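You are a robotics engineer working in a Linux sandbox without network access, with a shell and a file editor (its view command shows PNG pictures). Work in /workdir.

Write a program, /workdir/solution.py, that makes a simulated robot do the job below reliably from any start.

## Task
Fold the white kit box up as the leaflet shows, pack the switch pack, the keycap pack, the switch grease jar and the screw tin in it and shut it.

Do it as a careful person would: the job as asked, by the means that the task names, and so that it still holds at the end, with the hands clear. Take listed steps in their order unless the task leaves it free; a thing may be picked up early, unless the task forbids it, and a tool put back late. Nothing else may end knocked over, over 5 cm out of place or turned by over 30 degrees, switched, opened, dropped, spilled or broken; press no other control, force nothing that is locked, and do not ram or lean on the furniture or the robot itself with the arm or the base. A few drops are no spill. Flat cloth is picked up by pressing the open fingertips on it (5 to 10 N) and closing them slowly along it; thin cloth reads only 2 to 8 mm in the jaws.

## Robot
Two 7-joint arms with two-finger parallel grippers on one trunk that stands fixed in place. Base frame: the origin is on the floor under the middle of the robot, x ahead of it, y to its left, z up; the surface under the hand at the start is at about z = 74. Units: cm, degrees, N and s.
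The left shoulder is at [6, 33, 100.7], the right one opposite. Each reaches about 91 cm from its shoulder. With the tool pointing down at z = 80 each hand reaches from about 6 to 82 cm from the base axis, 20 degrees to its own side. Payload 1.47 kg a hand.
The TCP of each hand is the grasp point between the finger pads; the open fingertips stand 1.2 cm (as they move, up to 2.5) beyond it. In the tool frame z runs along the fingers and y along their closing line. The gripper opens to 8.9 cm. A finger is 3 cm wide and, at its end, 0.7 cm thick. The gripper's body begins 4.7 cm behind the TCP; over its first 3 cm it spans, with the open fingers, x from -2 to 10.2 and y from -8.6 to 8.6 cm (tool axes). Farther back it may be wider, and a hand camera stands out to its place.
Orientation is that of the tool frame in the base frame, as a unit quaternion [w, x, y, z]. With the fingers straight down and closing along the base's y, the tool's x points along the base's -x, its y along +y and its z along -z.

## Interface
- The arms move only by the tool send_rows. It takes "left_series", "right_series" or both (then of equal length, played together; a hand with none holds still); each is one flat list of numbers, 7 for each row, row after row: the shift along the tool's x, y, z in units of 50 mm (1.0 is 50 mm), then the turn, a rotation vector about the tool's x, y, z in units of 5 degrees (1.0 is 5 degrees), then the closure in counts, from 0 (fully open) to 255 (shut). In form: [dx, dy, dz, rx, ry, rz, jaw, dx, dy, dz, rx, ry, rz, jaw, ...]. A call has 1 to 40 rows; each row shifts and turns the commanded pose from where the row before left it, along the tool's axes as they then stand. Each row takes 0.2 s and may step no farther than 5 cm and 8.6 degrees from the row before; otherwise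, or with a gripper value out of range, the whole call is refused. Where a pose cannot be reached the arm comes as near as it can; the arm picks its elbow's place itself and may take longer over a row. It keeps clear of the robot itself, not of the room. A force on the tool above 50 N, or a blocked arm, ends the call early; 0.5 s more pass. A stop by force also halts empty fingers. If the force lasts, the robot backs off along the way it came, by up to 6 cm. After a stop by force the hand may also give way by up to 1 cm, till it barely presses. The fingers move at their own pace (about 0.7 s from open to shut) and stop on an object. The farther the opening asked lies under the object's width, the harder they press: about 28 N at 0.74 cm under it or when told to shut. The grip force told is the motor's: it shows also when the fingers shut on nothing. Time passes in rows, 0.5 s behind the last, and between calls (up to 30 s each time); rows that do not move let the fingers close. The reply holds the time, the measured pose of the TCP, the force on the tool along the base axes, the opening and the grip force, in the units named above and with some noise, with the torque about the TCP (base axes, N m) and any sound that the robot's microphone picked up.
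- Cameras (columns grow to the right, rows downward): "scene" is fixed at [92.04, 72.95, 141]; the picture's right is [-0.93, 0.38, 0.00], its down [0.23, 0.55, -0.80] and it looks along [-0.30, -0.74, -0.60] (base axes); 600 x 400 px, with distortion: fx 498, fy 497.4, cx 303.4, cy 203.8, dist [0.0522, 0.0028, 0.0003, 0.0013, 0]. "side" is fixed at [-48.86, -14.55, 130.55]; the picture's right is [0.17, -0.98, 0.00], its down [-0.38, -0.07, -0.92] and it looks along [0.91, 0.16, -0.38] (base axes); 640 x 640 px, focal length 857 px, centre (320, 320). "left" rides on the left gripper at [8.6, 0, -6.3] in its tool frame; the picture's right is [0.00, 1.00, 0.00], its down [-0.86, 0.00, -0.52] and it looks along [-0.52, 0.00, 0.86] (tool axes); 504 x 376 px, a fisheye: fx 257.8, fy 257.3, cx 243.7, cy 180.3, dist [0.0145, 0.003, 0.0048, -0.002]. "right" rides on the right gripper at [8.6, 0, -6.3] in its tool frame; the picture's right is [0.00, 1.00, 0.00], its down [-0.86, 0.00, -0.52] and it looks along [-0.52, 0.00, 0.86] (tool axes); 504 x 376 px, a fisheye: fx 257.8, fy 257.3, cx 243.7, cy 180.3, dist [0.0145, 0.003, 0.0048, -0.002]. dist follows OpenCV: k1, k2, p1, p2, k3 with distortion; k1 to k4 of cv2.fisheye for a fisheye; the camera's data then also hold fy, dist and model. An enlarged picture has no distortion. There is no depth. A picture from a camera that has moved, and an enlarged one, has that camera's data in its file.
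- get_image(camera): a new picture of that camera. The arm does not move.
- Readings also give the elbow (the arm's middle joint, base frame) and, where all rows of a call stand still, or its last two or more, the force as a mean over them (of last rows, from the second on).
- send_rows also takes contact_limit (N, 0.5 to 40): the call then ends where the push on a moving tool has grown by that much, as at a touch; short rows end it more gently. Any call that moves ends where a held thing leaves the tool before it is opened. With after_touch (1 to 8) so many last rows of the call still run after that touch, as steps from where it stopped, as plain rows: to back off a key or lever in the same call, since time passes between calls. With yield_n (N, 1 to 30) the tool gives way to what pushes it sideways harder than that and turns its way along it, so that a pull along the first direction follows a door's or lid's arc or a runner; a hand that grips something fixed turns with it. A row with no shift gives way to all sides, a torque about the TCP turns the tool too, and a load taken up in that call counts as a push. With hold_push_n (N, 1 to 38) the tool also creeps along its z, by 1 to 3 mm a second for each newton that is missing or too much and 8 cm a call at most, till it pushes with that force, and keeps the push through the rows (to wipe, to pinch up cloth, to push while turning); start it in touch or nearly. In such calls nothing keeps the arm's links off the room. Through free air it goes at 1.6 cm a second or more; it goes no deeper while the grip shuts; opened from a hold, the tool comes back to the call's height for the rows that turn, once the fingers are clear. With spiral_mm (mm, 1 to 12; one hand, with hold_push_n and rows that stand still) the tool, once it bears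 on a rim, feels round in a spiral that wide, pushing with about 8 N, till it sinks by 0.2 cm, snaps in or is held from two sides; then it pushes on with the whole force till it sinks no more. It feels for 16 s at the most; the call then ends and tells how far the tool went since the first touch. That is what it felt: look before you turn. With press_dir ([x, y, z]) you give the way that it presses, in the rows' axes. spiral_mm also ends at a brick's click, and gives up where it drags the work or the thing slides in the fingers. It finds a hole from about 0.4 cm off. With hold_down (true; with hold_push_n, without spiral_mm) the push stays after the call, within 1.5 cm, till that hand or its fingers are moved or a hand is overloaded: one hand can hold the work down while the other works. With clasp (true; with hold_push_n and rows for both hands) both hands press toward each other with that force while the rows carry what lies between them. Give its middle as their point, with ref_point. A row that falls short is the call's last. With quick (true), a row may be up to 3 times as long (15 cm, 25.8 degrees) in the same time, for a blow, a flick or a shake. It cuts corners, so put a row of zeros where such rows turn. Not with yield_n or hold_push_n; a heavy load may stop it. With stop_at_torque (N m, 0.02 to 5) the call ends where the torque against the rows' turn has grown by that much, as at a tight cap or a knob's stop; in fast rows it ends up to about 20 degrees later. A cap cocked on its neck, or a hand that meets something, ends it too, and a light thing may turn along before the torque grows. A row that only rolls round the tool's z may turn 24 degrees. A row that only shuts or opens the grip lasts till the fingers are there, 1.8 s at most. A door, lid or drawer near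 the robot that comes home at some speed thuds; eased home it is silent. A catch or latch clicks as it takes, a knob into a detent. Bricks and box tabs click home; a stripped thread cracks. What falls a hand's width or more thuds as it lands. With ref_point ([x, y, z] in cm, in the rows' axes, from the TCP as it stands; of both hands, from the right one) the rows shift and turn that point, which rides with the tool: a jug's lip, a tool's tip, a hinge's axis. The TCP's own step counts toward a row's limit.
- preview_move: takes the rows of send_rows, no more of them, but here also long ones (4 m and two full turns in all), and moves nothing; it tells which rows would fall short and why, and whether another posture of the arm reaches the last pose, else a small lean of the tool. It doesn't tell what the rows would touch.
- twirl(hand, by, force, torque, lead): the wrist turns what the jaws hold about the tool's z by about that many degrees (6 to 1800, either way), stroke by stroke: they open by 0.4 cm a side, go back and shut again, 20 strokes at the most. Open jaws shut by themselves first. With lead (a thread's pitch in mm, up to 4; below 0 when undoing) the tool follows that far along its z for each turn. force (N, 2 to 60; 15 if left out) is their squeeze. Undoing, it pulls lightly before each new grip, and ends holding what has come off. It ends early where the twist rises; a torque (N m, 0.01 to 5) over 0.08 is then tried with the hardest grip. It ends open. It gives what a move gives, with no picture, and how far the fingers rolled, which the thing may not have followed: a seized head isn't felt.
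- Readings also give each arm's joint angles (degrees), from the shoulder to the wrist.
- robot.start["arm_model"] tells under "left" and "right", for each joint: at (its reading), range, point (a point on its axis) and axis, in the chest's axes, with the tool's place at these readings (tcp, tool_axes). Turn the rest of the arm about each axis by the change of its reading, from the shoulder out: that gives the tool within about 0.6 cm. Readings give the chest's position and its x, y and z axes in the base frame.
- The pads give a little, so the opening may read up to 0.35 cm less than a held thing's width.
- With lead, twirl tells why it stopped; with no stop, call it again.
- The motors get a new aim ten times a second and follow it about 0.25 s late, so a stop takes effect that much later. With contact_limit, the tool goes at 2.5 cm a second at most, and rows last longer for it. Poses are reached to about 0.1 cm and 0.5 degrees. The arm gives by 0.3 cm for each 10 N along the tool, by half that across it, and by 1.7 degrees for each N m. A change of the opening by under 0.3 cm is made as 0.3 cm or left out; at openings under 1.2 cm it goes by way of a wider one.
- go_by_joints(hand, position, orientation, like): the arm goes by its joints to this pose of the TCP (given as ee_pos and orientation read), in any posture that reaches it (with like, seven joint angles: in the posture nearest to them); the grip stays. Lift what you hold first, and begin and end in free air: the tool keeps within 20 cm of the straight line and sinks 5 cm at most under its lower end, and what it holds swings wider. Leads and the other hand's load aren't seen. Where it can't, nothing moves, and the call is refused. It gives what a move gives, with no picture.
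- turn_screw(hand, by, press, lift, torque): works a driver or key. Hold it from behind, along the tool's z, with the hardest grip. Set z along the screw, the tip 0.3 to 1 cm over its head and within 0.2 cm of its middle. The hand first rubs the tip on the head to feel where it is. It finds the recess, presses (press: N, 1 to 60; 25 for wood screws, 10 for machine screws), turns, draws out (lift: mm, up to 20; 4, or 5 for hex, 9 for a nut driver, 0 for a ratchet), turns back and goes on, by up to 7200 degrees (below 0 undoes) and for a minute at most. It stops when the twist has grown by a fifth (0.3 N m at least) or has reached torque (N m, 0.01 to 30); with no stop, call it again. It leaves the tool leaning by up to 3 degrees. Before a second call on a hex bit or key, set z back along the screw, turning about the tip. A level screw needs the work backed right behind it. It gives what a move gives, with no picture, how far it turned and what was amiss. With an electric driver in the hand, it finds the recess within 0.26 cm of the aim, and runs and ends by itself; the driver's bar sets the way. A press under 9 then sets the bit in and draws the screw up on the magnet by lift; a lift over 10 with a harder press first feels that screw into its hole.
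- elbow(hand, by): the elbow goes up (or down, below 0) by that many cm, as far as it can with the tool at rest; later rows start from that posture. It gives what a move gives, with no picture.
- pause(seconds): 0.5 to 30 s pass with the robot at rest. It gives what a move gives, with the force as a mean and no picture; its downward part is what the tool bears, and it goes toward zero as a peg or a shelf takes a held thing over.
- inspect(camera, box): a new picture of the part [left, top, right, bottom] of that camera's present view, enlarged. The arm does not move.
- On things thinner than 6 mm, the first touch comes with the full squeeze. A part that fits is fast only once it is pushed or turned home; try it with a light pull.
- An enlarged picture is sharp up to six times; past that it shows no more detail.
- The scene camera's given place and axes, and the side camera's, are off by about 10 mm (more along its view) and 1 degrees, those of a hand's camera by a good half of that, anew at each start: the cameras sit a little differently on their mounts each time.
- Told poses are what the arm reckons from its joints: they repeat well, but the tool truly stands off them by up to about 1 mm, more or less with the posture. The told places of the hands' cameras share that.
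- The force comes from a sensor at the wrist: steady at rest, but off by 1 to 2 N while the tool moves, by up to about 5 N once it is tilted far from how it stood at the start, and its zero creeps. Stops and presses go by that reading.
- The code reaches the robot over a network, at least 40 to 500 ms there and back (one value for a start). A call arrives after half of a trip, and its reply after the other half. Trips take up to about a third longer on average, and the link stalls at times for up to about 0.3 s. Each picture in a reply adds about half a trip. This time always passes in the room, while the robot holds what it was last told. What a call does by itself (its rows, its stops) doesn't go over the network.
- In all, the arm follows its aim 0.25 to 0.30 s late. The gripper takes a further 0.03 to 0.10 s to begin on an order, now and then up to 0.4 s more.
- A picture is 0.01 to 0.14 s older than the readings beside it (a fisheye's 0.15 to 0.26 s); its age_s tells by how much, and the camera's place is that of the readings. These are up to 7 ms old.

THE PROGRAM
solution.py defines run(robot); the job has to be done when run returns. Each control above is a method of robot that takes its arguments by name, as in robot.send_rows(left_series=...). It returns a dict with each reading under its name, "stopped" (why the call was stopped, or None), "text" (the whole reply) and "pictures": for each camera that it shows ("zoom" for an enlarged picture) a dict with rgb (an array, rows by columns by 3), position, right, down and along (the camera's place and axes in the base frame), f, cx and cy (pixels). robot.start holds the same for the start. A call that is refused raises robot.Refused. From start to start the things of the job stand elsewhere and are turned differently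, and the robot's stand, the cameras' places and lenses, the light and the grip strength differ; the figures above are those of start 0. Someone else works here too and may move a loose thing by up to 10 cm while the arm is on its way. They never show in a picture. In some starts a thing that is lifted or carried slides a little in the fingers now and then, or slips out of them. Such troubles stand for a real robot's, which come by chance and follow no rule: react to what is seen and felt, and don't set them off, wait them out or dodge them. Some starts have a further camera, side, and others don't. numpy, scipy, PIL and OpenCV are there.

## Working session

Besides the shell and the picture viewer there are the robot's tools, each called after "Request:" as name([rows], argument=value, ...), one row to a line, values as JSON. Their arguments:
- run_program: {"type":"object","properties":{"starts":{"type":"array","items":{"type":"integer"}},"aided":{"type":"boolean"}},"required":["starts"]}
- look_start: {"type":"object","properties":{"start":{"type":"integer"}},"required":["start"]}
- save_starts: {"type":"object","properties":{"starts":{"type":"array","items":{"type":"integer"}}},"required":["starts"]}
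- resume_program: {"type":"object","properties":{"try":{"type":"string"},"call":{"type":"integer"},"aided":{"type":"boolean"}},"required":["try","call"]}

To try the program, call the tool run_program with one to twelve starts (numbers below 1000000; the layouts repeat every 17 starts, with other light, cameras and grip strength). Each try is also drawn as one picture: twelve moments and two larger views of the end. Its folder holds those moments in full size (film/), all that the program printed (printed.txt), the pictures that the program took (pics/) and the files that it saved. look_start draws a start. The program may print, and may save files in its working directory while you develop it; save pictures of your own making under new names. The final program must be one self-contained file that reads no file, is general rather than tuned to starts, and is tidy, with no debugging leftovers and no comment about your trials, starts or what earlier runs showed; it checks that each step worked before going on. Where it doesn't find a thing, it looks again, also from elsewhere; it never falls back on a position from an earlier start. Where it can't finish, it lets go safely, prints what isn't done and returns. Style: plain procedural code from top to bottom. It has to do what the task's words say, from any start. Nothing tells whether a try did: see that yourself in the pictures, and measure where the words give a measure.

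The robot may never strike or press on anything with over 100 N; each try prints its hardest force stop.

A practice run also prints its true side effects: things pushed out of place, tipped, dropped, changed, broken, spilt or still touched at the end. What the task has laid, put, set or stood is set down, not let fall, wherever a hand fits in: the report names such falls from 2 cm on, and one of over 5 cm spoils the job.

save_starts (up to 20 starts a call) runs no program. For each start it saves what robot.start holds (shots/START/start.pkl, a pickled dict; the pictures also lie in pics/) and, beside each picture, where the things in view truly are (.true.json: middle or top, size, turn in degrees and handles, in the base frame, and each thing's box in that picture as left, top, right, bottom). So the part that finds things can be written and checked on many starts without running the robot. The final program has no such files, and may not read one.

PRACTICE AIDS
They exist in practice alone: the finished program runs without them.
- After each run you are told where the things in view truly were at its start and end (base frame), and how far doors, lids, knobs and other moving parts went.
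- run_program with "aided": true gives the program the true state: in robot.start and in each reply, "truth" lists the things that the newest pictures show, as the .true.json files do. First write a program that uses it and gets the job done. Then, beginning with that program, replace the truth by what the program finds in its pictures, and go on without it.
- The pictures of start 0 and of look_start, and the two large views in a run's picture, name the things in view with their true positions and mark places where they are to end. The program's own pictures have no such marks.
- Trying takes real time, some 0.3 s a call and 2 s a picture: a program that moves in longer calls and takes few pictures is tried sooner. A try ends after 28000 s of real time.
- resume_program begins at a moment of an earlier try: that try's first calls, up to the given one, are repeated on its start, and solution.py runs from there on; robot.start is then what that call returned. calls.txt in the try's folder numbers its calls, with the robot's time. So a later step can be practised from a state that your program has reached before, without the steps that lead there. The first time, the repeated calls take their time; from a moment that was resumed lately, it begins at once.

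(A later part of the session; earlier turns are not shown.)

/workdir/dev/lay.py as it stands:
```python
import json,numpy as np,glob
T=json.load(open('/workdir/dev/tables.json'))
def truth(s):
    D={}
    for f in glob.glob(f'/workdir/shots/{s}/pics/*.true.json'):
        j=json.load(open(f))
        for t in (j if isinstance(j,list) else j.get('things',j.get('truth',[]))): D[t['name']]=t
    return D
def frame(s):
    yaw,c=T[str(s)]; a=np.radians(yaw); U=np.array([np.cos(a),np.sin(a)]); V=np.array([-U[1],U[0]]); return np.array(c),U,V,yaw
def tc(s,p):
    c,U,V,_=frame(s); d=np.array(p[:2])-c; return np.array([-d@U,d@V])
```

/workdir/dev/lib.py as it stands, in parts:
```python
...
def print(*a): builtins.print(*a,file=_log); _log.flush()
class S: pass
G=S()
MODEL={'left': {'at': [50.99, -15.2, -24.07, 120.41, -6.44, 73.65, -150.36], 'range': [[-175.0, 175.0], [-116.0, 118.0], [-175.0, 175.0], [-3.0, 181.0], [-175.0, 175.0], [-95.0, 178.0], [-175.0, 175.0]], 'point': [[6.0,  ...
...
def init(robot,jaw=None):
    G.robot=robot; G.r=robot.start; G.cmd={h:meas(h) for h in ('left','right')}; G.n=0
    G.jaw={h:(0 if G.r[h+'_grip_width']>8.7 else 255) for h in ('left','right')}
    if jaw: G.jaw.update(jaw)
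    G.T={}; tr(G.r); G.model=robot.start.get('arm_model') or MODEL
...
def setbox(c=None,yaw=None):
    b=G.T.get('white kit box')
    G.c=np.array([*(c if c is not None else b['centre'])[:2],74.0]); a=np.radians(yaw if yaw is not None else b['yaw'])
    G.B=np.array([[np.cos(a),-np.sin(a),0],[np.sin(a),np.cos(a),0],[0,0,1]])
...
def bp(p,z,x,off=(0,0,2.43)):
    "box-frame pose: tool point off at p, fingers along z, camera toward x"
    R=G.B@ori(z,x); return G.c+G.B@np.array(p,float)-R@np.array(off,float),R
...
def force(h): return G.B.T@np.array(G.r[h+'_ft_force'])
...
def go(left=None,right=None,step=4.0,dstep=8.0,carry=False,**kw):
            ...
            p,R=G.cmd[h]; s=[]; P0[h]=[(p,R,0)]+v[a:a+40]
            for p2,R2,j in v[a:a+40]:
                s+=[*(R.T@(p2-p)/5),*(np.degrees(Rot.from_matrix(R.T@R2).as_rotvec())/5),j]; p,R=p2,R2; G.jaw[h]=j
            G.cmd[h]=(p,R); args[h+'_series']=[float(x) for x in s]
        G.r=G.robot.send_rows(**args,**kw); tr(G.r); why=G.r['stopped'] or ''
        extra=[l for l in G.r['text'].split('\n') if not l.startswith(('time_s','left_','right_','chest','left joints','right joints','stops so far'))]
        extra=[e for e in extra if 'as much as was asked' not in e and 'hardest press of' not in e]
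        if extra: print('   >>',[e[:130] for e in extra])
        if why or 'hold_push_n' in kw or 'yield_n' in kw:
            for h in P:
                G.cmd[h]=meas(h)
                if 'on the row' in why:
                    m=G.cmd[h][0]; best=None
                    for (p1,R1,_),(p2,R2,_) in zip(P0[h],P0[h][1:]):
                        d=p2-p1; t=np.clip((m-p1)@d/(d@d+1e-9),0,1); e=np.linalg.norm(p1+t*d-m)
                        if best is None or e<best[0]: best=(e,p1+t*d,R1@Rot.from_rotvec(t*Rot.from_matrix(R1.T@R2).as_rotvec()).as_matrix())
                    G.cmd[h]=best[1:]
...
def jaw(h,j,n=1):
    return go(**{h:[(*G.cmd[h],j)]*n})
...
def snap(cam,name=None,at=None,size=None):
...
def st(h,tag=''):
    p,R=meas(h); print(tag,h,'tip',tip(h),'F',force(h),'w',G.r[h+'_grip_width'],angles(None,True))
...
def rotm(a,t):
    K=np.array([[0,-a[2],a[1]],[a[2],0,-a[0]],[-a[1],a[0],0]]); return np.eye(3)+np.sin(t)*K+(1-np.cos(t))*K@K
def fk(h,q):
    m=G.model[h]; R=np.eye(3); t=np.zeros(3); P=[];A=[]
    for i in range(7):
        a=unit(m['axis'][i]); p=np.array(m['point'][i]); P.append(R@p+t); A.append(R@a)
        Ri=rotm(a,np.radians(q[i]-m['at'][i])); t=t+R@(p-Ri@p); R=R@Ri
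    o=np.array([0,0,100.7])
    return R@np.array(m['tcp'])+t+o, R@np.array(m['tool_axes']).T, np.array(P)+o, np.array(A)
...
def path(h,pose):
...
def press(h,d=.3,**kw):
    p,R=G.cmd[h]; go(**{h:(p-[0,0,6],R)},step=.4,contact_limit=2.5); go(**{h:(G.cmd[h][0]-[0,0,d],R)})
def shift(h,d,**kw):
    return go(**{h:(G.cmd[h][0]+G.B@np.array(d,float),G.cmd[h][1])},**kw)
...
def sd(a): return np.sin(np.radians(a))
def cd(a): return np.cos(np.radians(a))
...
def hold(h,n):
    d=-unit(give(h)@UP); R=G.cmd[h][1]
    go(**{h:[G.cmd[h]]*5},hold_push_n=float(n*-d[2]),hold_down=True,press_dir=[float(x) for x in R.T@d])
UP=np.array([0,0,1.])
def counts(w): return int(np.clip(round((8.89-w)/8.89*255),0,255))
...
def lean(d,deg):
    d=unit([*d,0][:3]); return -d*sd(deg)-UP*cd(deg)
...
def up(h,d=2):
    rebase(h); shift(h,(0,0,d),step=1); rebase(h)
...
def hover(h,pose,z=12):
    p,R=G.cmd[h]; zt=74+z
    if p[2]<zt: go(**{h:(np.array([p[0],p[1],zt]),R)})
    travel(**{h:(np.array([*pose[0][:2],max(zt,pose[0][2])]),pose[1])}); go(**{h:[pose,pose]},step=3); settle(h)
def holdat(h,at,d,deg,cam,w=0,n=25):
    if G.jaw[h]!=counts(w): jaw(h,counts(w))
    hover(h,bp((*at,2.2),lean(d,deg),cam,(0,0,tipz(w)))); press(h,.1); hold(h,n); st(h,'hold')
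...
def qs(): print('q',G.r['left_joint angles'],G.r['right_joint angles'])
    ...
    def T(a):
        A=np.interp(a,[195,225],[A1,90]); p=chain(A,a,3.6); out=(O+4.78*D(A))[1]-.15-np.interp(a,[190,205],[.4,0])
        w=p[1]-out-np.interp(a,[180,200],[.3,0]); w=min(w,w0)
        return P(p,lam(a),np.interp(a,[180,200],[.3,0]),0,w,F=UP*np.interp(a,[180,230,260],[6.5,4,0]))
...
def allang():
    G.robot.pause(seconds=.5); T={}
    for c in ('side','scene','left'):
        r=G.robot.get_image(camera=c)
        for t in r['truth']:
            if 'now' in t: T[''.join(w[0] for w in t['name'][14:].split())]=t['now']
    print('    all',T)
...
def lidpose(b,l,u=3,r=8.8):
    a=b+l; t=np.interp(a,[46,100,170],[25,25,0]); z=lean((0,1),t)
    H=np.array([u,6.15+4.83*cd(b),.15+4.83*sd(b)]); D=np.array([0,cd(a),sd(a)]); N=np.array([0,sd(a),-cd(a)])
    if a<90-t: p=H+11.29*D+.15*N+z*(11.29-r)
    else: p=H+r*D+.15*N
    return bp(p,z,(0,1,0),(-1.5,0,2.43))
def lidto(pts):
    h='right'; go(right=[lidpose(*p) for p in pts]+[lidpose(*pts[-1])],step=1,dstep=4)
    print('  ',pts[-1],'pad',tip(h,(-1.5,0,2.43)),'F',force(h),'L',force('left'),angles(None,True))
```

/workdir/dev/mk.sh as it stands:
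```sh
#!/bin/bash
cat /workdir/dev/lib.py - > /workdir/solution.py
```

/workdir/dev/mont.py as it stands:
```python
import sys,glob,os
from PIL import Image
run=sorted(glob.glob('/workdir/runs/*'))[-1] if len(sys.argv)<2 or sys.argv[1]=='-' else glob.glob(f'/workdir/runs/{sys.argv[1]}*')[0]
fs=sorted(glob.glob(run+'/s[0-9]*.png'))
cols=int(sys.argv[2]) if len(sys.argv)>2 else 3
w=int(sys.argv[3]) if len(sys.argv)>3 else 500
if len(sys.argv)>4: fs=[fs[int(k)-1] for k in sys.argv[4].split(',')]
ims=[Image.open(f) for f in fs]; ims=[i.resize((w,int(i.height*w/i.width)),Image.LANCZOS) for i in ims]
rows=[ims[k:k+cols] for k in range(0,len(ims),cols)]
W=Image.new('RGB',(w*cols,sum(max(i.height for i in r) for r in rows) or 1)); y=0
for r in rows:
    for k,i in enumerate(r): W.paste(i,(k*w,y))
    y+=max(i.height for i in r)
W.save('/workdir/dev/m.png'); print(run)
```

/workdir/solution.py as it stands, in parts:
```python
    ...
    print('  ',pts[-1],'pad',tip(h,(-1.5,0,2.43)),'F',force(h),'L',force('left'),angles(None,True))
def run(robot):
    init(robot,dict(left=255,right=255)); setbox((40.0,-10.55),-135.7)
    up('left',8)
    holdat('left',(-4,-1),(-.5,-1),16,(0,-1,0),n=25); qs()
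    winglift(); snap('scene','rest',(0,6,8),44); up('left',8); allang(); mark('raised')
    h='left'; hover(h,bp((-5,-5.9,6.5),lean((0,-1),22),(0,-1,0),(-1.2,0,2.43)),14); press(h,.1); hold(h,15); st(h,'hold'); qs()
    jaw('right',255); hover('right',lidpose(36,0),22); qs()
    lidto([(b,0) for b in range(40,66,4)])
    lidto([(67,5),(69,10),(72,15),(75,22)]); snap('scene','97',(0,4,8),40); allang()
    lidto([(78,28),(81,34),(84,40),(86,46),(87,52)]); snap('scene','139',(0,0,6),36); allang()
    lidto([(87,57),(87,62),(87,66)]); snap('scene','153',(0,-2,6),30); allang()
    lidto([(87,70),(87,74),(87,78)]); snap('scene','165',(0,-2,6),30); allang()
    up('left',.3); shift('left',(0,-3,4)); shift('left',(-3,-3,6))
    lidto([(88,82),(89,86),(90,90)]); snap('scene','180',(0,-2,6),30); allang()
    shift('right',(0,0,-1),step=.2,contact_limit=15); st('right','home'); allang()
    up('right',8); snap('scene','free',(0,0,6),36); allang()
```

View /workdir/dev/m.png

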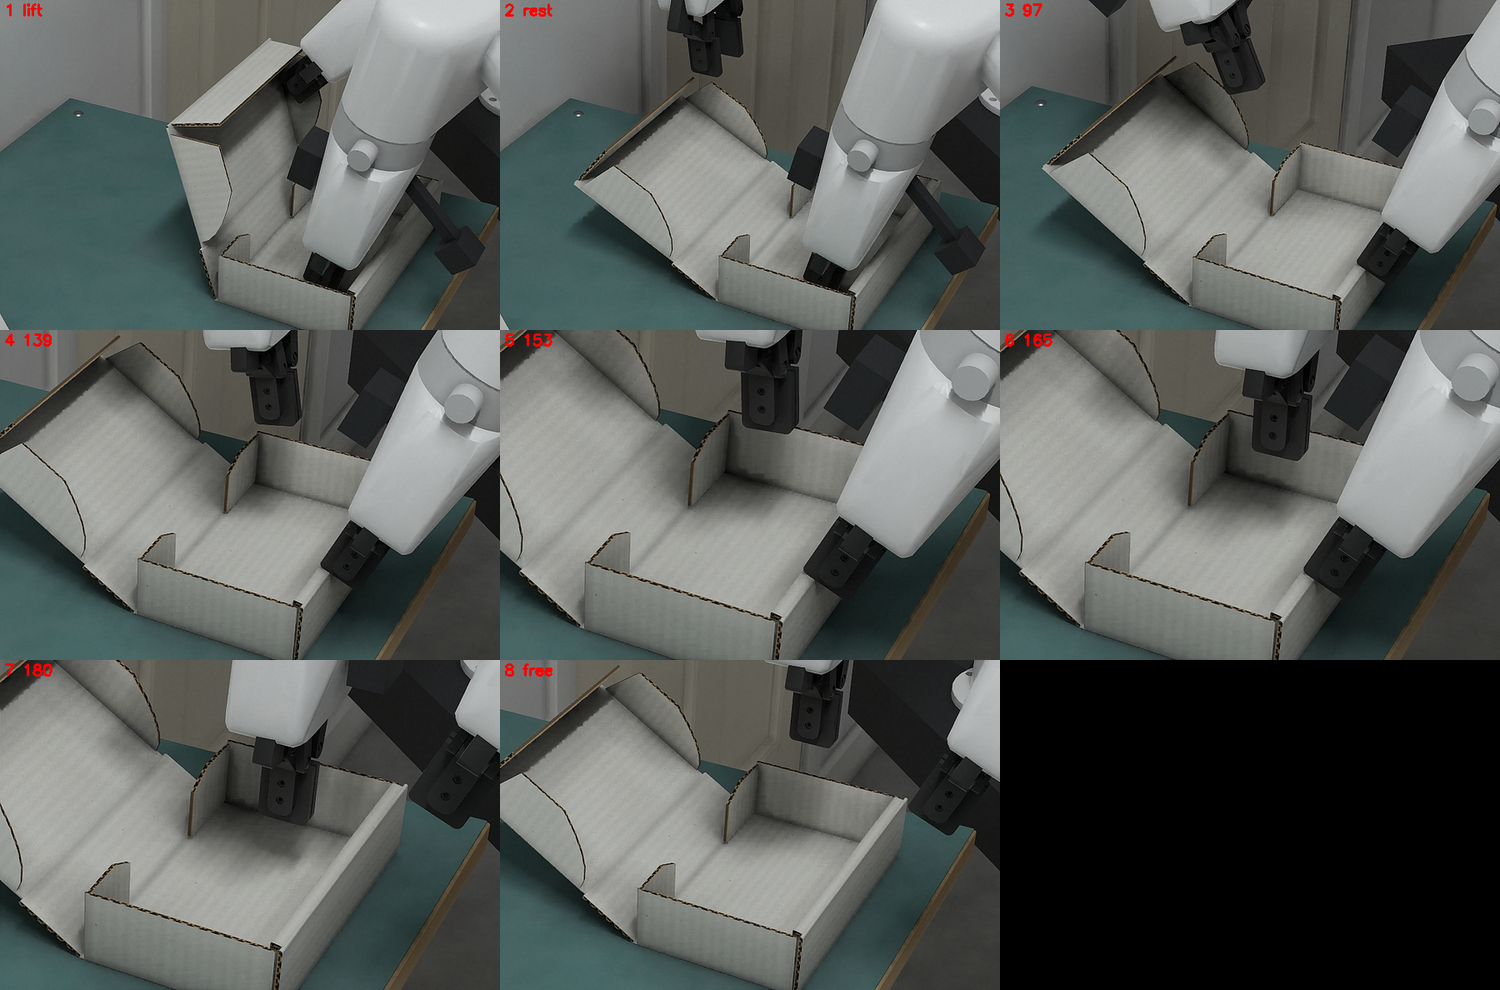

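```bash
cd /workdir; cat dev/tables.json; echo; nproc; cat > dev/k.py <<'E'
import os,sys; os.chdir('/tmp')
exec(open('/workdir/dev/lib.py').read()); print=builtins.print
G.model=MODEL; G.T={}
E
cat > /tmp/a.py <<'E'
exec(open('/workdir/dev/k.py').read())
setbox((40.0,-10.55),-135.7)
def show(h,q):
    p,R,P,A=fk(h,q); print(h,'sh/el/wr/fl/tcp',*[G.B.T@(x-G.c) for x in (P[0],P[3],P[5],P[6],p)],'ax6',G.B.T@A[5])
show('left',[100.6,40.7,-55.8,121.9,74,38.3,129.3]); show('right',[0.1,-13.6,41.8,151.6,-42.3,53.4,123.9])
show('left',[84.1, 39.6, -45.0, 110.6, 54.5, 48.7, 51.1]); show('right',[-25.1, -36.3, 87.6, 156.3, -32.8, 48.0, 129.4])
show('right',[-9.0, 22.9, 8.9, 110.8, 15.4, 65.1, 36.6]); show('right',[-15.1, 26.3, 12.4, 116.7, 10.2, 65.1, 38.6])
show('right',[0.0, 21.8, -0.1, 114.0, 10.9, 53.4, 38.1])
E
python3 /tmp/a.py; python3 -c "
import sys; sys.path.insert(0,'/workdir/dev')
from lay import *
np.set_printoptions(precision=1,suppress=True)
for s in range(17):
    D=truth(s); c,U,V,yaw=frame(s); b=D['white kit box']
    print(s,'L',tc(s,(6,33)),'R',tc(s,(6,-33)),'box',tc(s,b['centre']),round(b['yaw']-yaw), *[tc(s,D[n]['centre']) for n in ('switch pack','keycap pack','switch grease jar','screw tin')], [n for n in D if not n.startswith('white') and n not in ('switch pack','keycap pack','switch grease jar','screw tin')])
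print('used',tc(7,(40,-10.55)))
"
```

```text
{"0": [-134.5, [23.438248625755538, -12.300588420489413]], "1": [-135.5, [31.59365501899515, -18.09599834335562]], "2": [-134.5, [28.41697915218792, -15.445972398303791]], "3": [-135.0, [20.099999999999998, -21.1]], "4": [-135.5, [18.434633421881475, -10.685417041639143]], "5": [-135.0, [28.299999999999994, -22.3]], "6": [-133.5, [17.701714389056185, -19.38664609595732]], "7": [-135.5, [21.24629369690916, -14.958132774614901]], "8": [-135.5, [22.177523408005484, -27.846427349089794]], "9": [-135.0, [27.900000000000002, -15.100000000000001]], "10": [-135.0, [27.900000000000002, -13.7]], "11": [-134.5, [19.954139328773138, -8.192830508968829]], "12": [-134.5, [23.778953733654284, -11.81179746444085]], "13": [-89.5, [30.53321795249769, -40.242995375562444]], "14": [-135.0, [28.300000000000004, -14.3]], "15": [-135.0, [26.099999999999998, -16.500000000000007]], "16": [-135.5, [21.607760865012214, -7.564422980277055]]}
2
left sh/el/wr/fl/tcp [ -6.08 -54.91  26.7 ] [  8.89 -39.09  46.98] [ -1.47 -12.83  26.09] [-6.23 -5.64 17.3 ] [-4.34 -1.72  2.96] ax6 [-0.6  -0.75 -0.28]
right sh/el/wr/fl/tcp [40.01 -7.68 26.7 ] [ 39.79 -12.34  56.1 ] [12.59 -7.38 34.44] [ 7.28 -3.22 24.13] [ 9.2   6.64 13.03] ax6 [ 0.49 -0.69 -0.53]
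left sh/el/wr/fl/tcp [ -6.08 -54.91  26.7 ] [  4.39 -35.73  46.91] [-5.01 -7.99 27.53] [-7.88 -1.34 17.57] [-5.   -0.21  2.91] ax6 [-0.76 -0.62 -0.2 ]
right sh/el/wr/fl/tcp [40.01 -7.68 26.7 ] [ 41.14 -25.6   50.45] [ 15.5  -16.62  28.19] [  9.68 -10.22  19.42] [ 9.81  3.04 12.44] ax6 [ 0.63 -0.37 -0.68]
right sh/el/wr/fl/tcp [40.01 -7.68 26.7 ] [29.69  4.81 51.68] [ 7.61 25.43 33.77] [ 3.06 26.91 22.42] [ 3.04 20.63  8.81] ax6 [-0.8  -0.54  0.25]
right sh/el/wr/fl/tcp [40.01 -7.68 26.7 ] [30.09  6.88 50.7 ] [10.51 25.6  28.35] [ 7.37 25.91 16.44] [ 9.15 18.44  3.58] ax6 [-0.82 -0.54  0.2 ]
right sh/el/wr/fl/tcp [40.01 -7.68 26.7 ] [28.74  3.33 51.96] [ 7.72 23.93 32.8 ] [ 3.01 27.68 22.05] [ 3.02 24.5   7.41] ax6 [-0.78 -0.61  0.13]
0 L [ 20.1 -44.2] R [-27.    2.1] box [22.3 19.3] 12 [49.5 24.3] [53.4  9.7] [41.5  8.1] [51.4 17.9] []
1 L [ 17.6 -54.4] R [-28.7  -7.3] box [21.3 14.9] 0 [53.  15.1] [42.8  6.1] [62.4 15.2] [43.  19.5] []
2 L [ 18.8 -49.9] R [-28.2  -3.7] box [22.8 18. ] -4 [47.3 13.9] [54.1 22.2] [43.8 21.4] [57.3 11.3] []
3 L [ 28.3 -48.2] R [-18.4  -1.6] box [24.9 24.3] -2 [44.2 18.3] [52.4 21.7] [40.4  8.3] [52.2 12. ] []
4 L [ 21.8 -39.9] R [-24.5   7.2] box [18.4 18.7] -2 [42.4 20. ] [56.1  7.1] [46.2 11.1] [55.  16.2] []
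5 L [ 23.3 -54.9] R [-23.3  -8.2] box [17.7 18.5] 19 [39.  16.4] [63.4 10.7] [51.  18.3] [42.1  8.7] []
6 L [ 29.9 -44.5] R [-17.9   0.9] box [23.7 10. ] -12 [44.5 16. ] [54.9  5.5] [47.   7.3] [61.4 15.5] []
7 L [ 22.7 -44.9] R [-23.5   2.2] box [19.6 12.8] 0 [40.  16.4] [47.5 13.2] [56.3 15.6] [64.2 16.6] []
8 L [ 31.1 -54.7] R [-15.2  -7.7] box [20.4 19.3] -14 [41.  20.6] [60.2 21.9] [46.9  8.8] [48.8 16.1] []
9 L [ 18.5 -49.5] R [-28.1  -2.8] box [20.8 15.3] -6 [43.6 20.7] [62.3 22.1] [52.   7.5] [58.4 11.9] []
10 L [ 17.5 -48.5] R [-29.1  -1.8] box [20.3 12.9] 11 [62.2 18.1] [53.7  6.6] [45.  13.4] [43.1 21.2] []
11 L [ 19.6 -38.8] R [-27.5   7.4] box [23.7 22.7] -4 [44.5 20.6] [53.2 14. ] [43.5 14.2] [41.8  7.8] []
12 L [ 19.5 -44.1] R [-27.6   2.2] box [17.  13.3] 22 [61.6 12.4] [44.6 21.4] [46.8 13.9] [39.7  9. ] []
13 L [ 73.5 -23.9] R [  7.5 -24.5] box [22.2 12.8] 10 [47.3  6.6] [45.9 16.3] [62.8 23.8] [45.3 22.9] ['kit box leaflet']
14 L [ 17.7 -49.2] R [-29.   -2.5] box [22.6 18.6] 0 [52.   9.8] [58.1 18.8] [44.6 16.8] [60.   7.9] []
15 L [ 20.8 -49.2] R [-25.9  -2.5] box [27.1 14.5] -22 [62.6  5.9] [59.1 20.1] [51.9 17.8] [73.1 18.7] []
16 L [ 17.3 -39.9] R [-29.    7.2] box [25.1 14.1] 4 [47.1 15. ] [56.5  9.4] [63.3 11.2] [47.  5.] []
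used [16.5 10. ]
```

View /workdir/shots/7/pics/000_side.png

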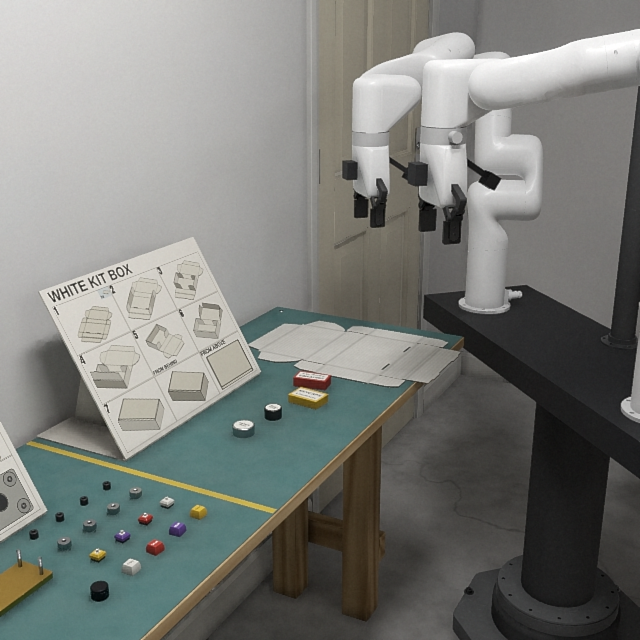

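```bash
cd /workdir; sed -n 290,312p runs/039*/calls.txt; ls runs/039*/film; cat runs/039*/printed.txt | head; sed -n 1,5p runs/039*/calls.txt
```

```text
290 531.2 s send_rows
291 535.9 s send_rows
292 537.1 s send_rows
293 538.2 s send_rows
294 538.3 s inspect
295 542.1 s send_rows
296 543.2 s send_rows
297 544.2 s send_rows
298 544.4 s inspect
299 546.9 s send_rows
300 548.1 s pause
301 548.2 s get_image
302 548.5 s get_image
303 548.9 s get_image
304 550.1 s pause
305 551.2 s send_rows
306 552.7 s send_rows
307 554.0 s send_rows
308 554.8 s send_rows
309 556.5 s send_rows
310 557.3 s send_rows
311 559.0 s send_rows
312 560.3 s send_rows
00_395s.png
01_417s.png
02_466s.png
03_491s.png
04_518s.png
05_548s.png
06_575s.png
07_584s.png
08_587s.png
09_594s.png
10_602s.png
11_602s.png
1 0.1 s get_image
2 1.3 s pause
3 2.8 s send_rows
4 10.5 s send_rows
5 12.0 s send_rows
```

View /workdir/runs/039_start7/film.png

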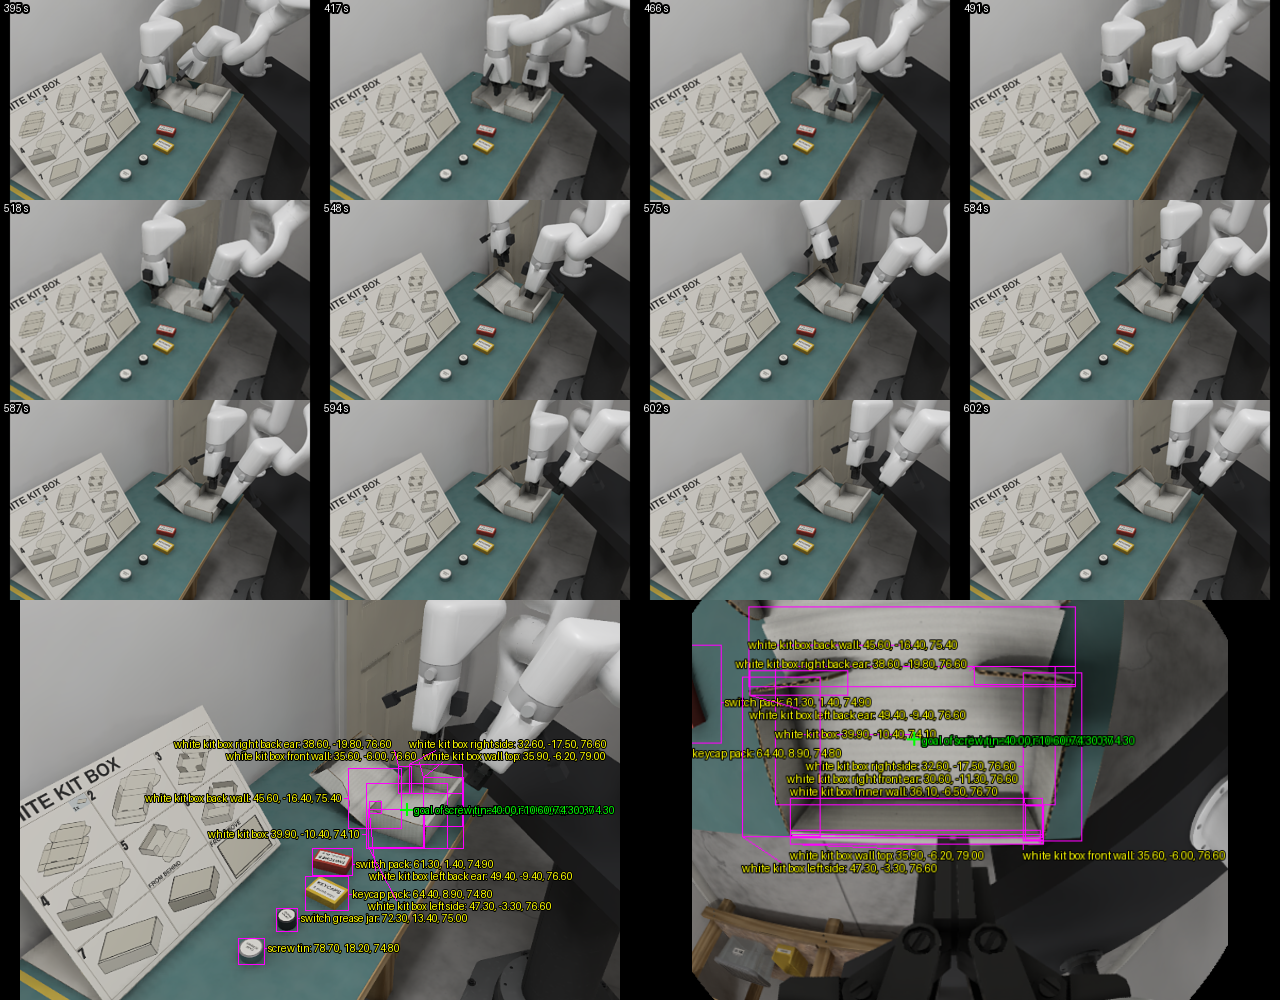

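```bash
cd /workdir; python3 - <<'E'
s=open('dev/lib.py').read()
s=s.replace("        if why or 'hold_push_n' in kw or 'yield_n' in kw:","        if why or 'hold_push_n' in kw or 'yield_n' in kw or 'out of reach' in G.r['text']:")
s+='''
def winglift(top=95,cam=(0,1,0),t0=28,v=17.3,w=98):
    h='right'; U=np.array([1.,0,0]); O=np.array([0,10.98,.15]); Rw=rotm((0,1,0),np.radians(90-w))
    def P(b,back=0):
        l=np.interp(b,[46,top],[0,-20]); Rb=rotm(U,np.radians(b+l)); z=Rb@Rw@lean((0,1),t0)
        p=np.array([0,6.15+4.75*cd(b),.15+4.75*sd(b)])+Rb@(np.array([9.71,v,.15])+Rw@UP*1.35-O)
        return bp(p-z*back,z,Rb@Rw@np.array(cam,float))
    jaw(h,counts(3)); hover(h,P(0,5),10); go(right=P(0),step=1.5); jaw(h,255); st(h,'pinch'); qs()
    for a0,a1 in ((0,70),(70,85),(85,top)):
        go(right=[P(f) for f in np.arange(a0,a1,4)]+[P(a1)]*2,step=1.2,carry=True); st(h,a1); print('    L',force('left'))
    snap('scene','lift',(0,6,8),44); qs()
    go(right=[P(f) for f in np.arange(top,46,-4)]+[P(46)]*2,step=1.5,carry=True); st(h,'down'); jaw(h,counts(3))
    go(right=P(46,6)); st(h,'free')
'''
open('dev/lib.py','w').write(s)
s=open('solution.py').read()
r=s[s.index('def run(robot)'):].replace("holdat('left',(-4,-1),(-.5,-1),16,(0,-1,0),n=25)","holdat('left',(-4.5,-.5),(-1,-.25),14,(-1,0,0),n=25)").replace("lidpose(36,0)","lidpose(38,0)").replace("range(40,66,4)","range(42,66,4)")
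open('/tmp/r.py','w').write(r)
E
dev/mk.sh < /tmp/r.py
```

```text
(no output)
```

Request:
resume_program(try="038_start7", call=275, aided=true)

```text
start 7: the program ran to its end; ended at 603 s after 86 calls; force stops 0; side effects: none; picture: runs/040_start7/film.png
truly, at the start (base frame, cm): white kit box middle [44.2, -10.4, 74.1], turned -136.0 degrees; switch pack middle [61.3, 1.4, 74.9], turned -37.0 degrees; white kit box inside top [44.3, -10.5, 74.3], turned -136.0 degrees; keycap pack middle [64.4, 8.9, 74.8], turned 129.0 degrees; switch grease jar middle [72.3, 13.4, 75.0], turned -65.0 degrees; screw tin middle [78.7, 18.2, 74.8], turned -49.0 degrees; white kit box right back ear middle [41.2, -25.3, 74.1], turned to 0.0 degrees (shut 90.0, open 0.0); white kit box back wall middle [50.2, -16.5, 74.1], turned to -0.0 degrees (shut 90.0, open 0.0); white kit box right side middle [35.2, -19.2, 74.1], turned to 0.0 degrees (shut 90.0, open 0.0); white kit box right lid wing middle [47.8, -30.5, 74.1], turned to 0.0 degrees (shut 90.0, open 0.0); white kit box lid middle [55.8, -22.3, 74.1], turned to -0.0 degrees (shut 90.0, open 0.0); white kit box front wall middle [38.2, -4.3, 74.1], turned to -0.0 degrees (shut 90.0, open 0.0); white kit box right front ear middle [29.1, -12.9, 74.1], turned to -0.0 degrees (shut 90.0, open 0.0); white kit box wall top middle [36.3, -2.3, 74.1], turned to -0.0 degrees (shut 90.0, open 0.0); white kit box left back ear middle [59.1, -7.7, 74.1], turned to 0.0 degrees (shut 90.0, open 0.0); white kit box left side middle [53.2, -1.6, 74.1], turned to 0.0 degrees (shut 90.0, open 0.0)
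truly, at the end (base frame, cm): white kit box middle [40.0, -10.4, 74.1], turned -136.0 degrees; switch pack middle [61.3, 1.4, 74.9], turned -37.0 degrees; white kit box inside top [40.1, -10.5, 74.3], turned -136.0 degrees; keycap pack middle [64.4, 8.9, 74.8], turned 129.0 degrees; switch grease jar middle [72.3, 13.4, 75.0], turned -65.0 degrees; screw tin middle [78.7, 18.2, 74.8], turned -49.0 degrees; white kit box wall top middle [36.0, -6.2, 79.0], turned to 80.5 degrees (shut 90.0, open 0.0); white kit box inner wall middle [36.2, -6.5, 76.7], turned to 98.5 degrees (shut 90.0, open 0.0); white kit box front wall middle [35.7, -6.0, 76.6], turned to 89.5 degrees (shut 90.0, open 0.0); white kit box right front ear middle [30.7, -11.3, 76.6], turned to 89.6 degrees (shut 90.0, open 0.0); white kit box right side middle [32.7, -17.5, 76.6], turned to 88.7 degrees (shut 90.0, open 0.0); white kit box right back ear middle [38.7, -19.8, 76.6], turned to 89.8 degrees (shut 90.0, open 0.0); white kit box left front ear middle [41.2, -1.2, 76.6], turned to 89.6 degrees (shut 90.0, open 0.0); white kit box back wall middle [45.7, -16.3, 75.5], turned to 33.0 degrees (shut 90.0, open 0.0); white kit box left back ear middle [49.5, -9.4, 76.6], turned to 89.9 degrees (shut 90.0, open 0.0); white kit box left side middle [47.4, -3.3, 76.6], turned to 88.7 degrees (shut 90.0, open 0.0)
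truly, parts that move: white kit box right back ear turns from 90 (shut) to 0 (open) degrees: 0 at the start, 0 to 89.8 on the way, 89.8 at the end; white kit box back wall turns from 90 (shut) to 0 (open) degrees: -0 at the start, -0 to 83.8 on the way, 33 at the end; white kit box right side turns from 90 (shut) to 0 (open) degrees: 0 at the start, 0 to 88.7 on the way, 88.7 at the end; white kit box right lid wing turns from 90 (shut) to 0 (open) degrees: 0 at the start, 0 to 98.1 on the way, 97.6 at the end; white kit box lid turns from 90 (shut) to 0 (open) degrees: -0 at the start, -8 to 0.1 on the way, -0.1 at the end; white kit box front wall turns from 90 (shut) to 0 (open) degrees: -0 at the start, -0 to 89.5 on the way, 89.5 at the end; white kit box right front ear turns from 90 (shut) to 0 (open) degrees: -0 at the start, -0 to 89.6 on the way, 89.6 at the end; white kit box wall top turns from 90 (shut) to 0 (open) degrees: -0 at the start, -0 to 80.5 on the way, 80.5 at the end
```

```bash
cd /workdir; cat runs/040*/log.txt; python3 dev/mont.py - 3 500
```

```text
hold left tip [-4.48 -0.49  0.59] F [ 2.19 -0.04 25.  ] w 0.0 ls=89 lfe=90 lbe=90 iw=99 llw=100 fw=90 wt=80 rbe=90 lf=100
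q [82.4, 38.2, -43.7, 111.7, 55.9, 48.9, 47.8] [17.6, 31.2, 1.2, 98.6, -1.2, 50.2, 155.1]
pinch right tip [ 9.51 17.15  1.51] F [-2.12 -0.45  0.  ] w 0.32 rlw=98 ls=89 lfe=90 lbe=90 iw=99 fw=90 wt=80 lf=100
q [82.4, 38.2, -43.7, 111.7, 55.8, 48.9, 47.8] [-14.0, 24.8, 12.0, 118.5, 9.5, 63.1, 39.6]
70 right tip [ 9.63  9.89 10.76] F [ 1.17  2.63 -4.5 ] w 0.28 rlw=97 ls=89 lfe=90 lbe=90 iw=98 fw=90 wt=80 bw=64 lf=100 l=-3
    L [ 2.55 -0.39 25.  ]
85 right tip [ 9.7   7.75 11.32] F [ 1.79  3.98 -4.  ] w 0.32 rlw=97 ls=89 lfe=90 lbe=90 iw=98 fw=90 wt=80 bw=76 lf=100 l=-6
    L [ 2.78 -1.45 25.5 ]
95 right tip [ 9.76  6.28 11.42] F [ 3.19  4.85 -2.6 ] w 0.32 rlw=97 ls=89 lfe=90 lbe=90 iw=98 fw=90 wt=80 bw=84 lf=100 l=-8
    L [ 2.22 -2.17 25.6 ]
snap 1 lift rlw=97 ls=89 lfe=90 lbe=90 iw=98 fw=90 wt=80 bw=84 lf=100 l=-8
q [82.4, 38.1, -43.7, 111.8, 55.6, 49.0, 47.8] [3.3, -10.8, 46.1, 150.7, -45.6, 60.2, 132.8]
down right tip [ 9.43 12.77  9.1 ] F [-2.37 -2.57 -4.5 ] w 0.28 rlw=98 ls=89 lfe=90 lbe=90 iw=98 fw=90 wt=80 bw=47 lf=100 l=-1
free right tip [ 8.84 11.06 14.73] F [-0.43  0.42 -0.2 ] w 3.0 ls=89 lfe=90 lbe=90 iw=98 fw=90 wt=80 rlw=98 bw=36 lf=100 rbe=90
snap 2 rest ls=89 lfe=90 lbe=90 iw=98 fw=90 wt=80 rlw=98 bw=36 lf=100 rbe=90
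    all {'wt': 80.5, 'lfe': 89.6, 'ls': 88.7, 'iw': 98.5, 'rlw': 97.7, 'fw': 89.5, 'lbe': 90.0, 'lf': 100.4, 'bw': 36.2, 'l': -0.8}
MARK raised 546.2 {'c': [40.0, -10.55], 'yaw': -135.7, 'jaw': {'left': 255, 'right': 169}}
hold left tip [-4.95 -7.    4.73] F [-0.27 -0.99 15.7 ] w 0.0 lfe=90 wt=80 fw=90 iw=98 rlw=98 ls=89 lf=100 l=-1 lbe=90 rbe=90
q [117.4, 22.8, -62.5, 140.7, 70.9, 15.3, 127.8] [2.5, -16.9, 21.3, 144.7, -16.4, 52.7, 83.7]
q [117.4, 22.8, -62.5, 140.7, 70.9, 15.3, 127.8] [-4.1, 22.2, 3.7, 110.8, 17.6, 66.3, 35.6]
   (62, 0) pad [ 2.97 12.74 11.97] F [-0.15  0.56 -0.3 ] L [-0.2 -1.2 15.8] lf=102 lfe=90 wt=80 fw=90 iw=98 rlw=98 ls=89 llw=100 bw=34
   (75, 22) pad [ 3.02  6.38 13.47] F [-0.21  0.21  0.  ] L [-0.2  -1.06 15.7 ] lfe=90 wt=80 fw=90 iw=98 ls=89 lf=101 rlw=98 rbe=90 bw=34
snap 3 97 lfe=90 wt=80 fw=90 iw=98 ls=89 lf=101 rlw=98 l=0 rbe=90 bw=34
    all {'lfe': 89.6, 'wt': 80.5, 'fw': 89.5, 'iw': 98.5, 'ls': 88.7, 'lf': 100.8, 'rlw': 97.6, 'l': 0.1, 'rbe': 89.8, 'bw': 34.1}
   (87, 52) pad [ 3.05 -0.21 10.82] F [-0.15  0.56 -0.1 ] L [-0.48 -1.49 15.9 ] lfe=90 wt=80 fw=90 iw=98 ls=89 rbe=90 rs=89 bw=34 lbe=90 rlw=98
snap 4 139 lfe=90 wt=80 fw=90 iw=98 ls=89 rbe=90 rs=89 bw=34 lbe=90 rlw=98
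    all {'lfe': 89.6, 'wt': 80.5, 'fw': 89.5, 'iw': 98.5, 'ls': 88.7, 'rbe': 89.8, 'rs': 88.7, 'bw': 34.1, 'lbe': 90.0, 'rlw': 97.6}
   (87, 66) pad [ 3.01 -1.43  9.02] F [-0.29  0.28 -0.1 ] L [-0.56 -0.86 15.6 ] lfe=90 wt=80 fw=90 iw=98 ls=89 rbe=90 rs=89 bw=34 lbe=90 rlw=98
snap 5 153 lfe=90 wt=80 fw=90 iw=98 ls=89 rbe=90 rs=89 bw=34 lbe=90 rlw=98
    all {'lfe': 89.6, 'wt': 80.5, 'fw': 89.5, 'iw': 98.5, 'ls': 88.7, 'rbe': 89.8, 'rs': 88.7, 'bw': 34.1, 'lbe': 90.0, 'rlw': 97.6}
   (87, 78) pad [ 2.96 -2.12  7.36] F [-0.43  0.28  0.1 ] L [-0.27 -0.99 15.8 ] lfe=90 wt=80 fw=90 iw=98 rs=89 rbe=90 ls=89 bw=34 lbe=90 rlw=98
snap 6 165 lfe=90 wt=80 fw=90 iw=98 rs=89 rbe=90 ls=89 bw=34 lbe=90 rlw=98
    all {'lfe': 89.6, 'wt': 80.5, 'fw': 89.5, 'iw': 98.5, 'rs': 88.7, 'rbe': 89.8, 'ls': 88.7, 'bw': 34.1, 'lbe': 90.0, 'rlw': 97.6}
   (90, 90) pad [ 2.97 -2.72  5.07] F [-0.14  0.14 -0.1 ] L [-0.28 -0.   -0.2 ] wt=80 iw=98 fw=90 rs=89 rbe=90 bw=33 lfe=90 lbe=90 ls=89
snap 7 180 wt=80 iw=98 fw=90 rs=89 rbe=90 bw=33 lfe=90 lbe=90 ls=89 l=-0
    all {'wt': 80.5, 'iw': 98.5, 'fw': 89.5, 'rs': 88.7, 'rbe': 89.8, 'bw': 33.0, 'lfe': 89.6, 'lbe': 89.9, 'ls': 88.7, 'l': -0.1}
home right tip [ 2.94 -1.2   4.04] F [-0.5   0.21 -0.1 ] w 0.0 wt=80 iw=98 fw=90 rs=89 rbe=90 bw=33 lfe=90 lbe=90 ls=89
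    all {'wt': 80.5, 'iw': 98.5, 'fw': 89.5, 'rs': 88.7, 'rbe': 89.8, 'bw': 33.0, 'lfe': 89.6, 'lbe': 89.9, 'ls': 88.7, 'l': -0.1}
snap 8 free wt=80 iw=98 fw=90 rs=89 rbe=90 lfe=90 bw=33 lbe=90 ls=89 rlw=98
    all {'wt': 80.5, 'iw': 98.5, 'fw': 89.5, 'rs': 88.7, 'rbe': 89.8, 'lfe': 89.6, 'bw': 33.0, 'lbe': 89.9, 'ls': 88.7, 'rlw': 97.6}
/workdir/runs/040_start7
```

View /workdir/dev/m.png

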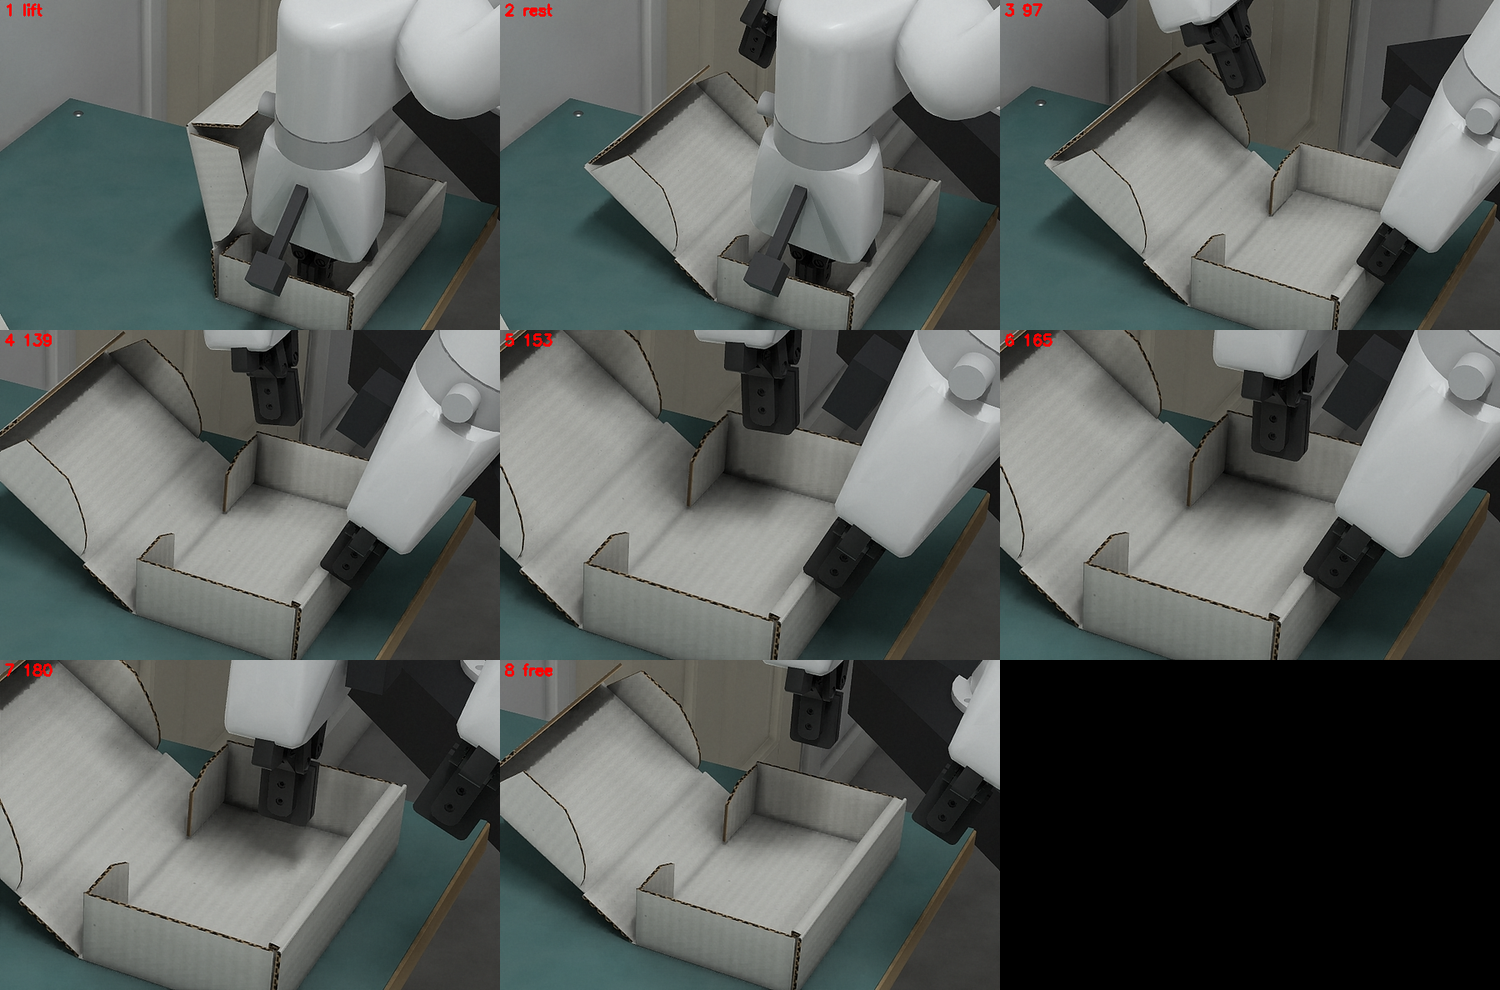

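```bash
cd /workdir; grep -n pause runs/040*/calls.txt | tail -12 | head -6; sed -i 's/t=np.interp(a,\[46,100,170\],\[25,25,0\])/t=np.interp(a,[30,90,170],[12,20,0])/' dev/lib.py
dev/mk.sh <<'E'
def run(robot):
    init(robot,dict(left=255,right=169)); setbox((40.0,-10.55),-135.7)
    h='left'; hover(h,bp((-5,-5.9,6.5),lean((0,-1),22),(0,-1,0),(-1.2,0,2.43)),14); press(h,.1); hold(h,15); st(h,'hold'); qs()
    jaw('right',255); p=lidpose(30,0); hover('right',(p[0]+G.B@[0,1.5,0],p[1]),19); qs()
    lidto([(b,0) for b in range(30,63,4)])
    lidto([(64,5),(66,10),(69,15),(73,22)]); snap('scene','97',(0,4,8),40); allang()
    lidto([(78,28),(81,34),(84,40),(86,46),(87,52)]); snap('scene','139',(0,0,6),36); allang()
    lidto([(87,57),(87,62),(87,66)]); snap('scene','153',(0,-2,6),30); allang()
    lidto([(87,70),(87,74),(87,78)]); snap('scene','165',(0,-2,6),30); allang()
    up('left',.3); shift('left',(0,-3,4)); shift('left',(-3,-3,6))
    lidto([(88,82),(89,86),(90,90)]); snap('scene','180',(0,-2,6),30); allang()
    shift('right',(0,0,-1),step=.2,contact_limit=15); st('right','home'); allang()
    up('right',8); snap('scene','free',(0,0,6),36); allang()
E
```

```text
214:214 396.5 s pause
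271:271 505.4 s pause
275:275 507.2 s pause
300:300 547.4 s pause
304:304 549.2 s pause
320:320 575.3 s pause
```

Request:
resume_program(try="040_start7", call=304, aided=true)

```text
start 7: the program ran to its end; ended at 603 s after 57 calls; force stops 0; side effects: parts box lid is still touched; picture: runs/041_start7/film.png
truly, at the start (base frame, cm): white kit box middle [44.2, -10.4, 74.1], turned -136.0 degrees; switch pack middle [61.3, 1.4, 74.9], turned -37.0 degrees; white kit box inside top [44.3, -10.5, 74.3], turned -136.0 degrees; keycap pack middle [64.4, 8.9, 74.8], turned 129.0 degrees; switch grease jar middle [72.3, 13.4, 75.0], turned -65.0 degrees; screw tin middle [78.7, 18.2, 74.8], turned -49.0 degrees; white kit box right back ear middle [41.2, -25.3, 74.1], turned to 0.0 degrees (shut 90.0, open 0.0); white kit box back wall middle [50.2, -16.5, 74.1], turned to -0.0 degrees (shut 90.0, open 0.0); white kit box right side middle [35.2, -19.2, 74.1], turned to 0.0 degrees (shut 90.0, open 0.0); white kit box right lid wing middle [47.8, -30.5, 74.1], turned to 0.0 degrees (shut 90.0, open 0.0); white kit box lid middle [55.8, -22.3, 74.1], turned to -0.0 degrees (shut 90.0, open 0.0); white kit box front wall middle [38.2, -4.3, 74.1], turned to -0.0 degrees (shut 90.0, open 0.0); white kit box right front ear middle [29.1, -12.9, 74.1], turned to -0.0 degrees (shut 90.0, open 0.0); white kit box wall top middle [36.3, -2.3, 74.1], turned to -0.0 degrees (shut 90.0, open 0.0); white kit box left back ear middle [59.1, -7.7, 74.1], turned to 0.0 degrees (shut 90.0, open 0.0); white kit box left side middle [53.2, -1.6, 74.1], turned to 0.0 degrees (shut 90.0, open 0.0)
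truly, at the end (base frame, cm): white kit box middle [40.0, -10.4, 74.1], turned -136.0 degrees; switch pack middle [61.3, 1.4, 74.9], turned -37.0 degrees; white kit box inside top [40.1, -10.5, 74.3], turned -136.0 degrees; keycap pack middle [64.4, 8.9, 74.8], turned 129.0 degrees; switch grease jar middle [72.3, 13.4, 75.0], turned -65.0 degrees; screw tin middle [78.7, 18.2, 74.8], turned -49.0 degrees; white kit box lid flap middle [38.2, -8.5, 84.4], turned to 100.2 degrees (shut 90.0, open 0.0); white kit box lid middle [41.9, -12.3, 82.5], turned to 60.1 degrees (shut 90.0, open 0.0); white kit box right lid wing middle [34.1, -17.9, 81.4], turned to 97.6 degrees (shut 90.0, open 0.0); white kit box wall top middle [36.0, -6.2, 79.0], turned to 80.6 degrees (shut 90.0, open 0.0); white kit box inner wall middle [36.2, -6.5, 76.7], turned to 98.5 degrees (shut 90.0, open 0.0); white kit box front wall middle [35.8, -5.9, 76.6], turned to 89.5 degrees (shut 90.0, open 0.0); white kit box right side middle [32.7, -17.4, 76.6], turned to 89.6 degrees (shut 90.0, open 0.0); white kit box right back ear middle [38.7, -19.8, 76.6], turned to 88.9 degrees (shut 90.0, open 0.0); white kit box back wall middle [44.6, -15.2, 76.5], turned to 79.9 degrees (shut 90.0, open 0.0); white kit box left lid wing middle [47.8, -4.9, 81.4], turned to 99.5 degrees (shut 90.0, open 0.0)
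truly, parts that move: white kit box right back ear turns from 90 (shut) to 0 (open) degrees: 0 at the start, 0 to 90.1 on the way, 88.9 at the end; white kit box back wall turns from 90 (shut) to 0 (open) degrees: -0 at the start, -0 to 90.5 on the way, 79.9 at the end; white kit box right side turns from 90 (shut) to 0 (open) degrees: 0 at the start, 0 to 89.6 on the way, 89.6 at the end; white kit box right lid wing turns from 90 (shut) to 0 (open) degrees: 0 at the start, 0 to 98.1 on the way, 97.6 at the end; white kit box lid turns from 90 (shut) to 0 (open) degrees: -0 at the start, -8 to 93.5 on the way, 60.1 at the end; white kit box front wall turns from 90 (shut) to 0 (open) degrees: -0 at the start, -0 to 89.5 on the way, 89.5 at the end; white kit box right front ear turns from 90 (shut) to 0 (open) degrees: -0 at the start, -0 to -0 on the way, -0 at the end; white kit box wall top turns from 90 (shut) to 0 (open) degrees: -0 at the start, -0 to 80.6 on the way, 80.6 at the end
```

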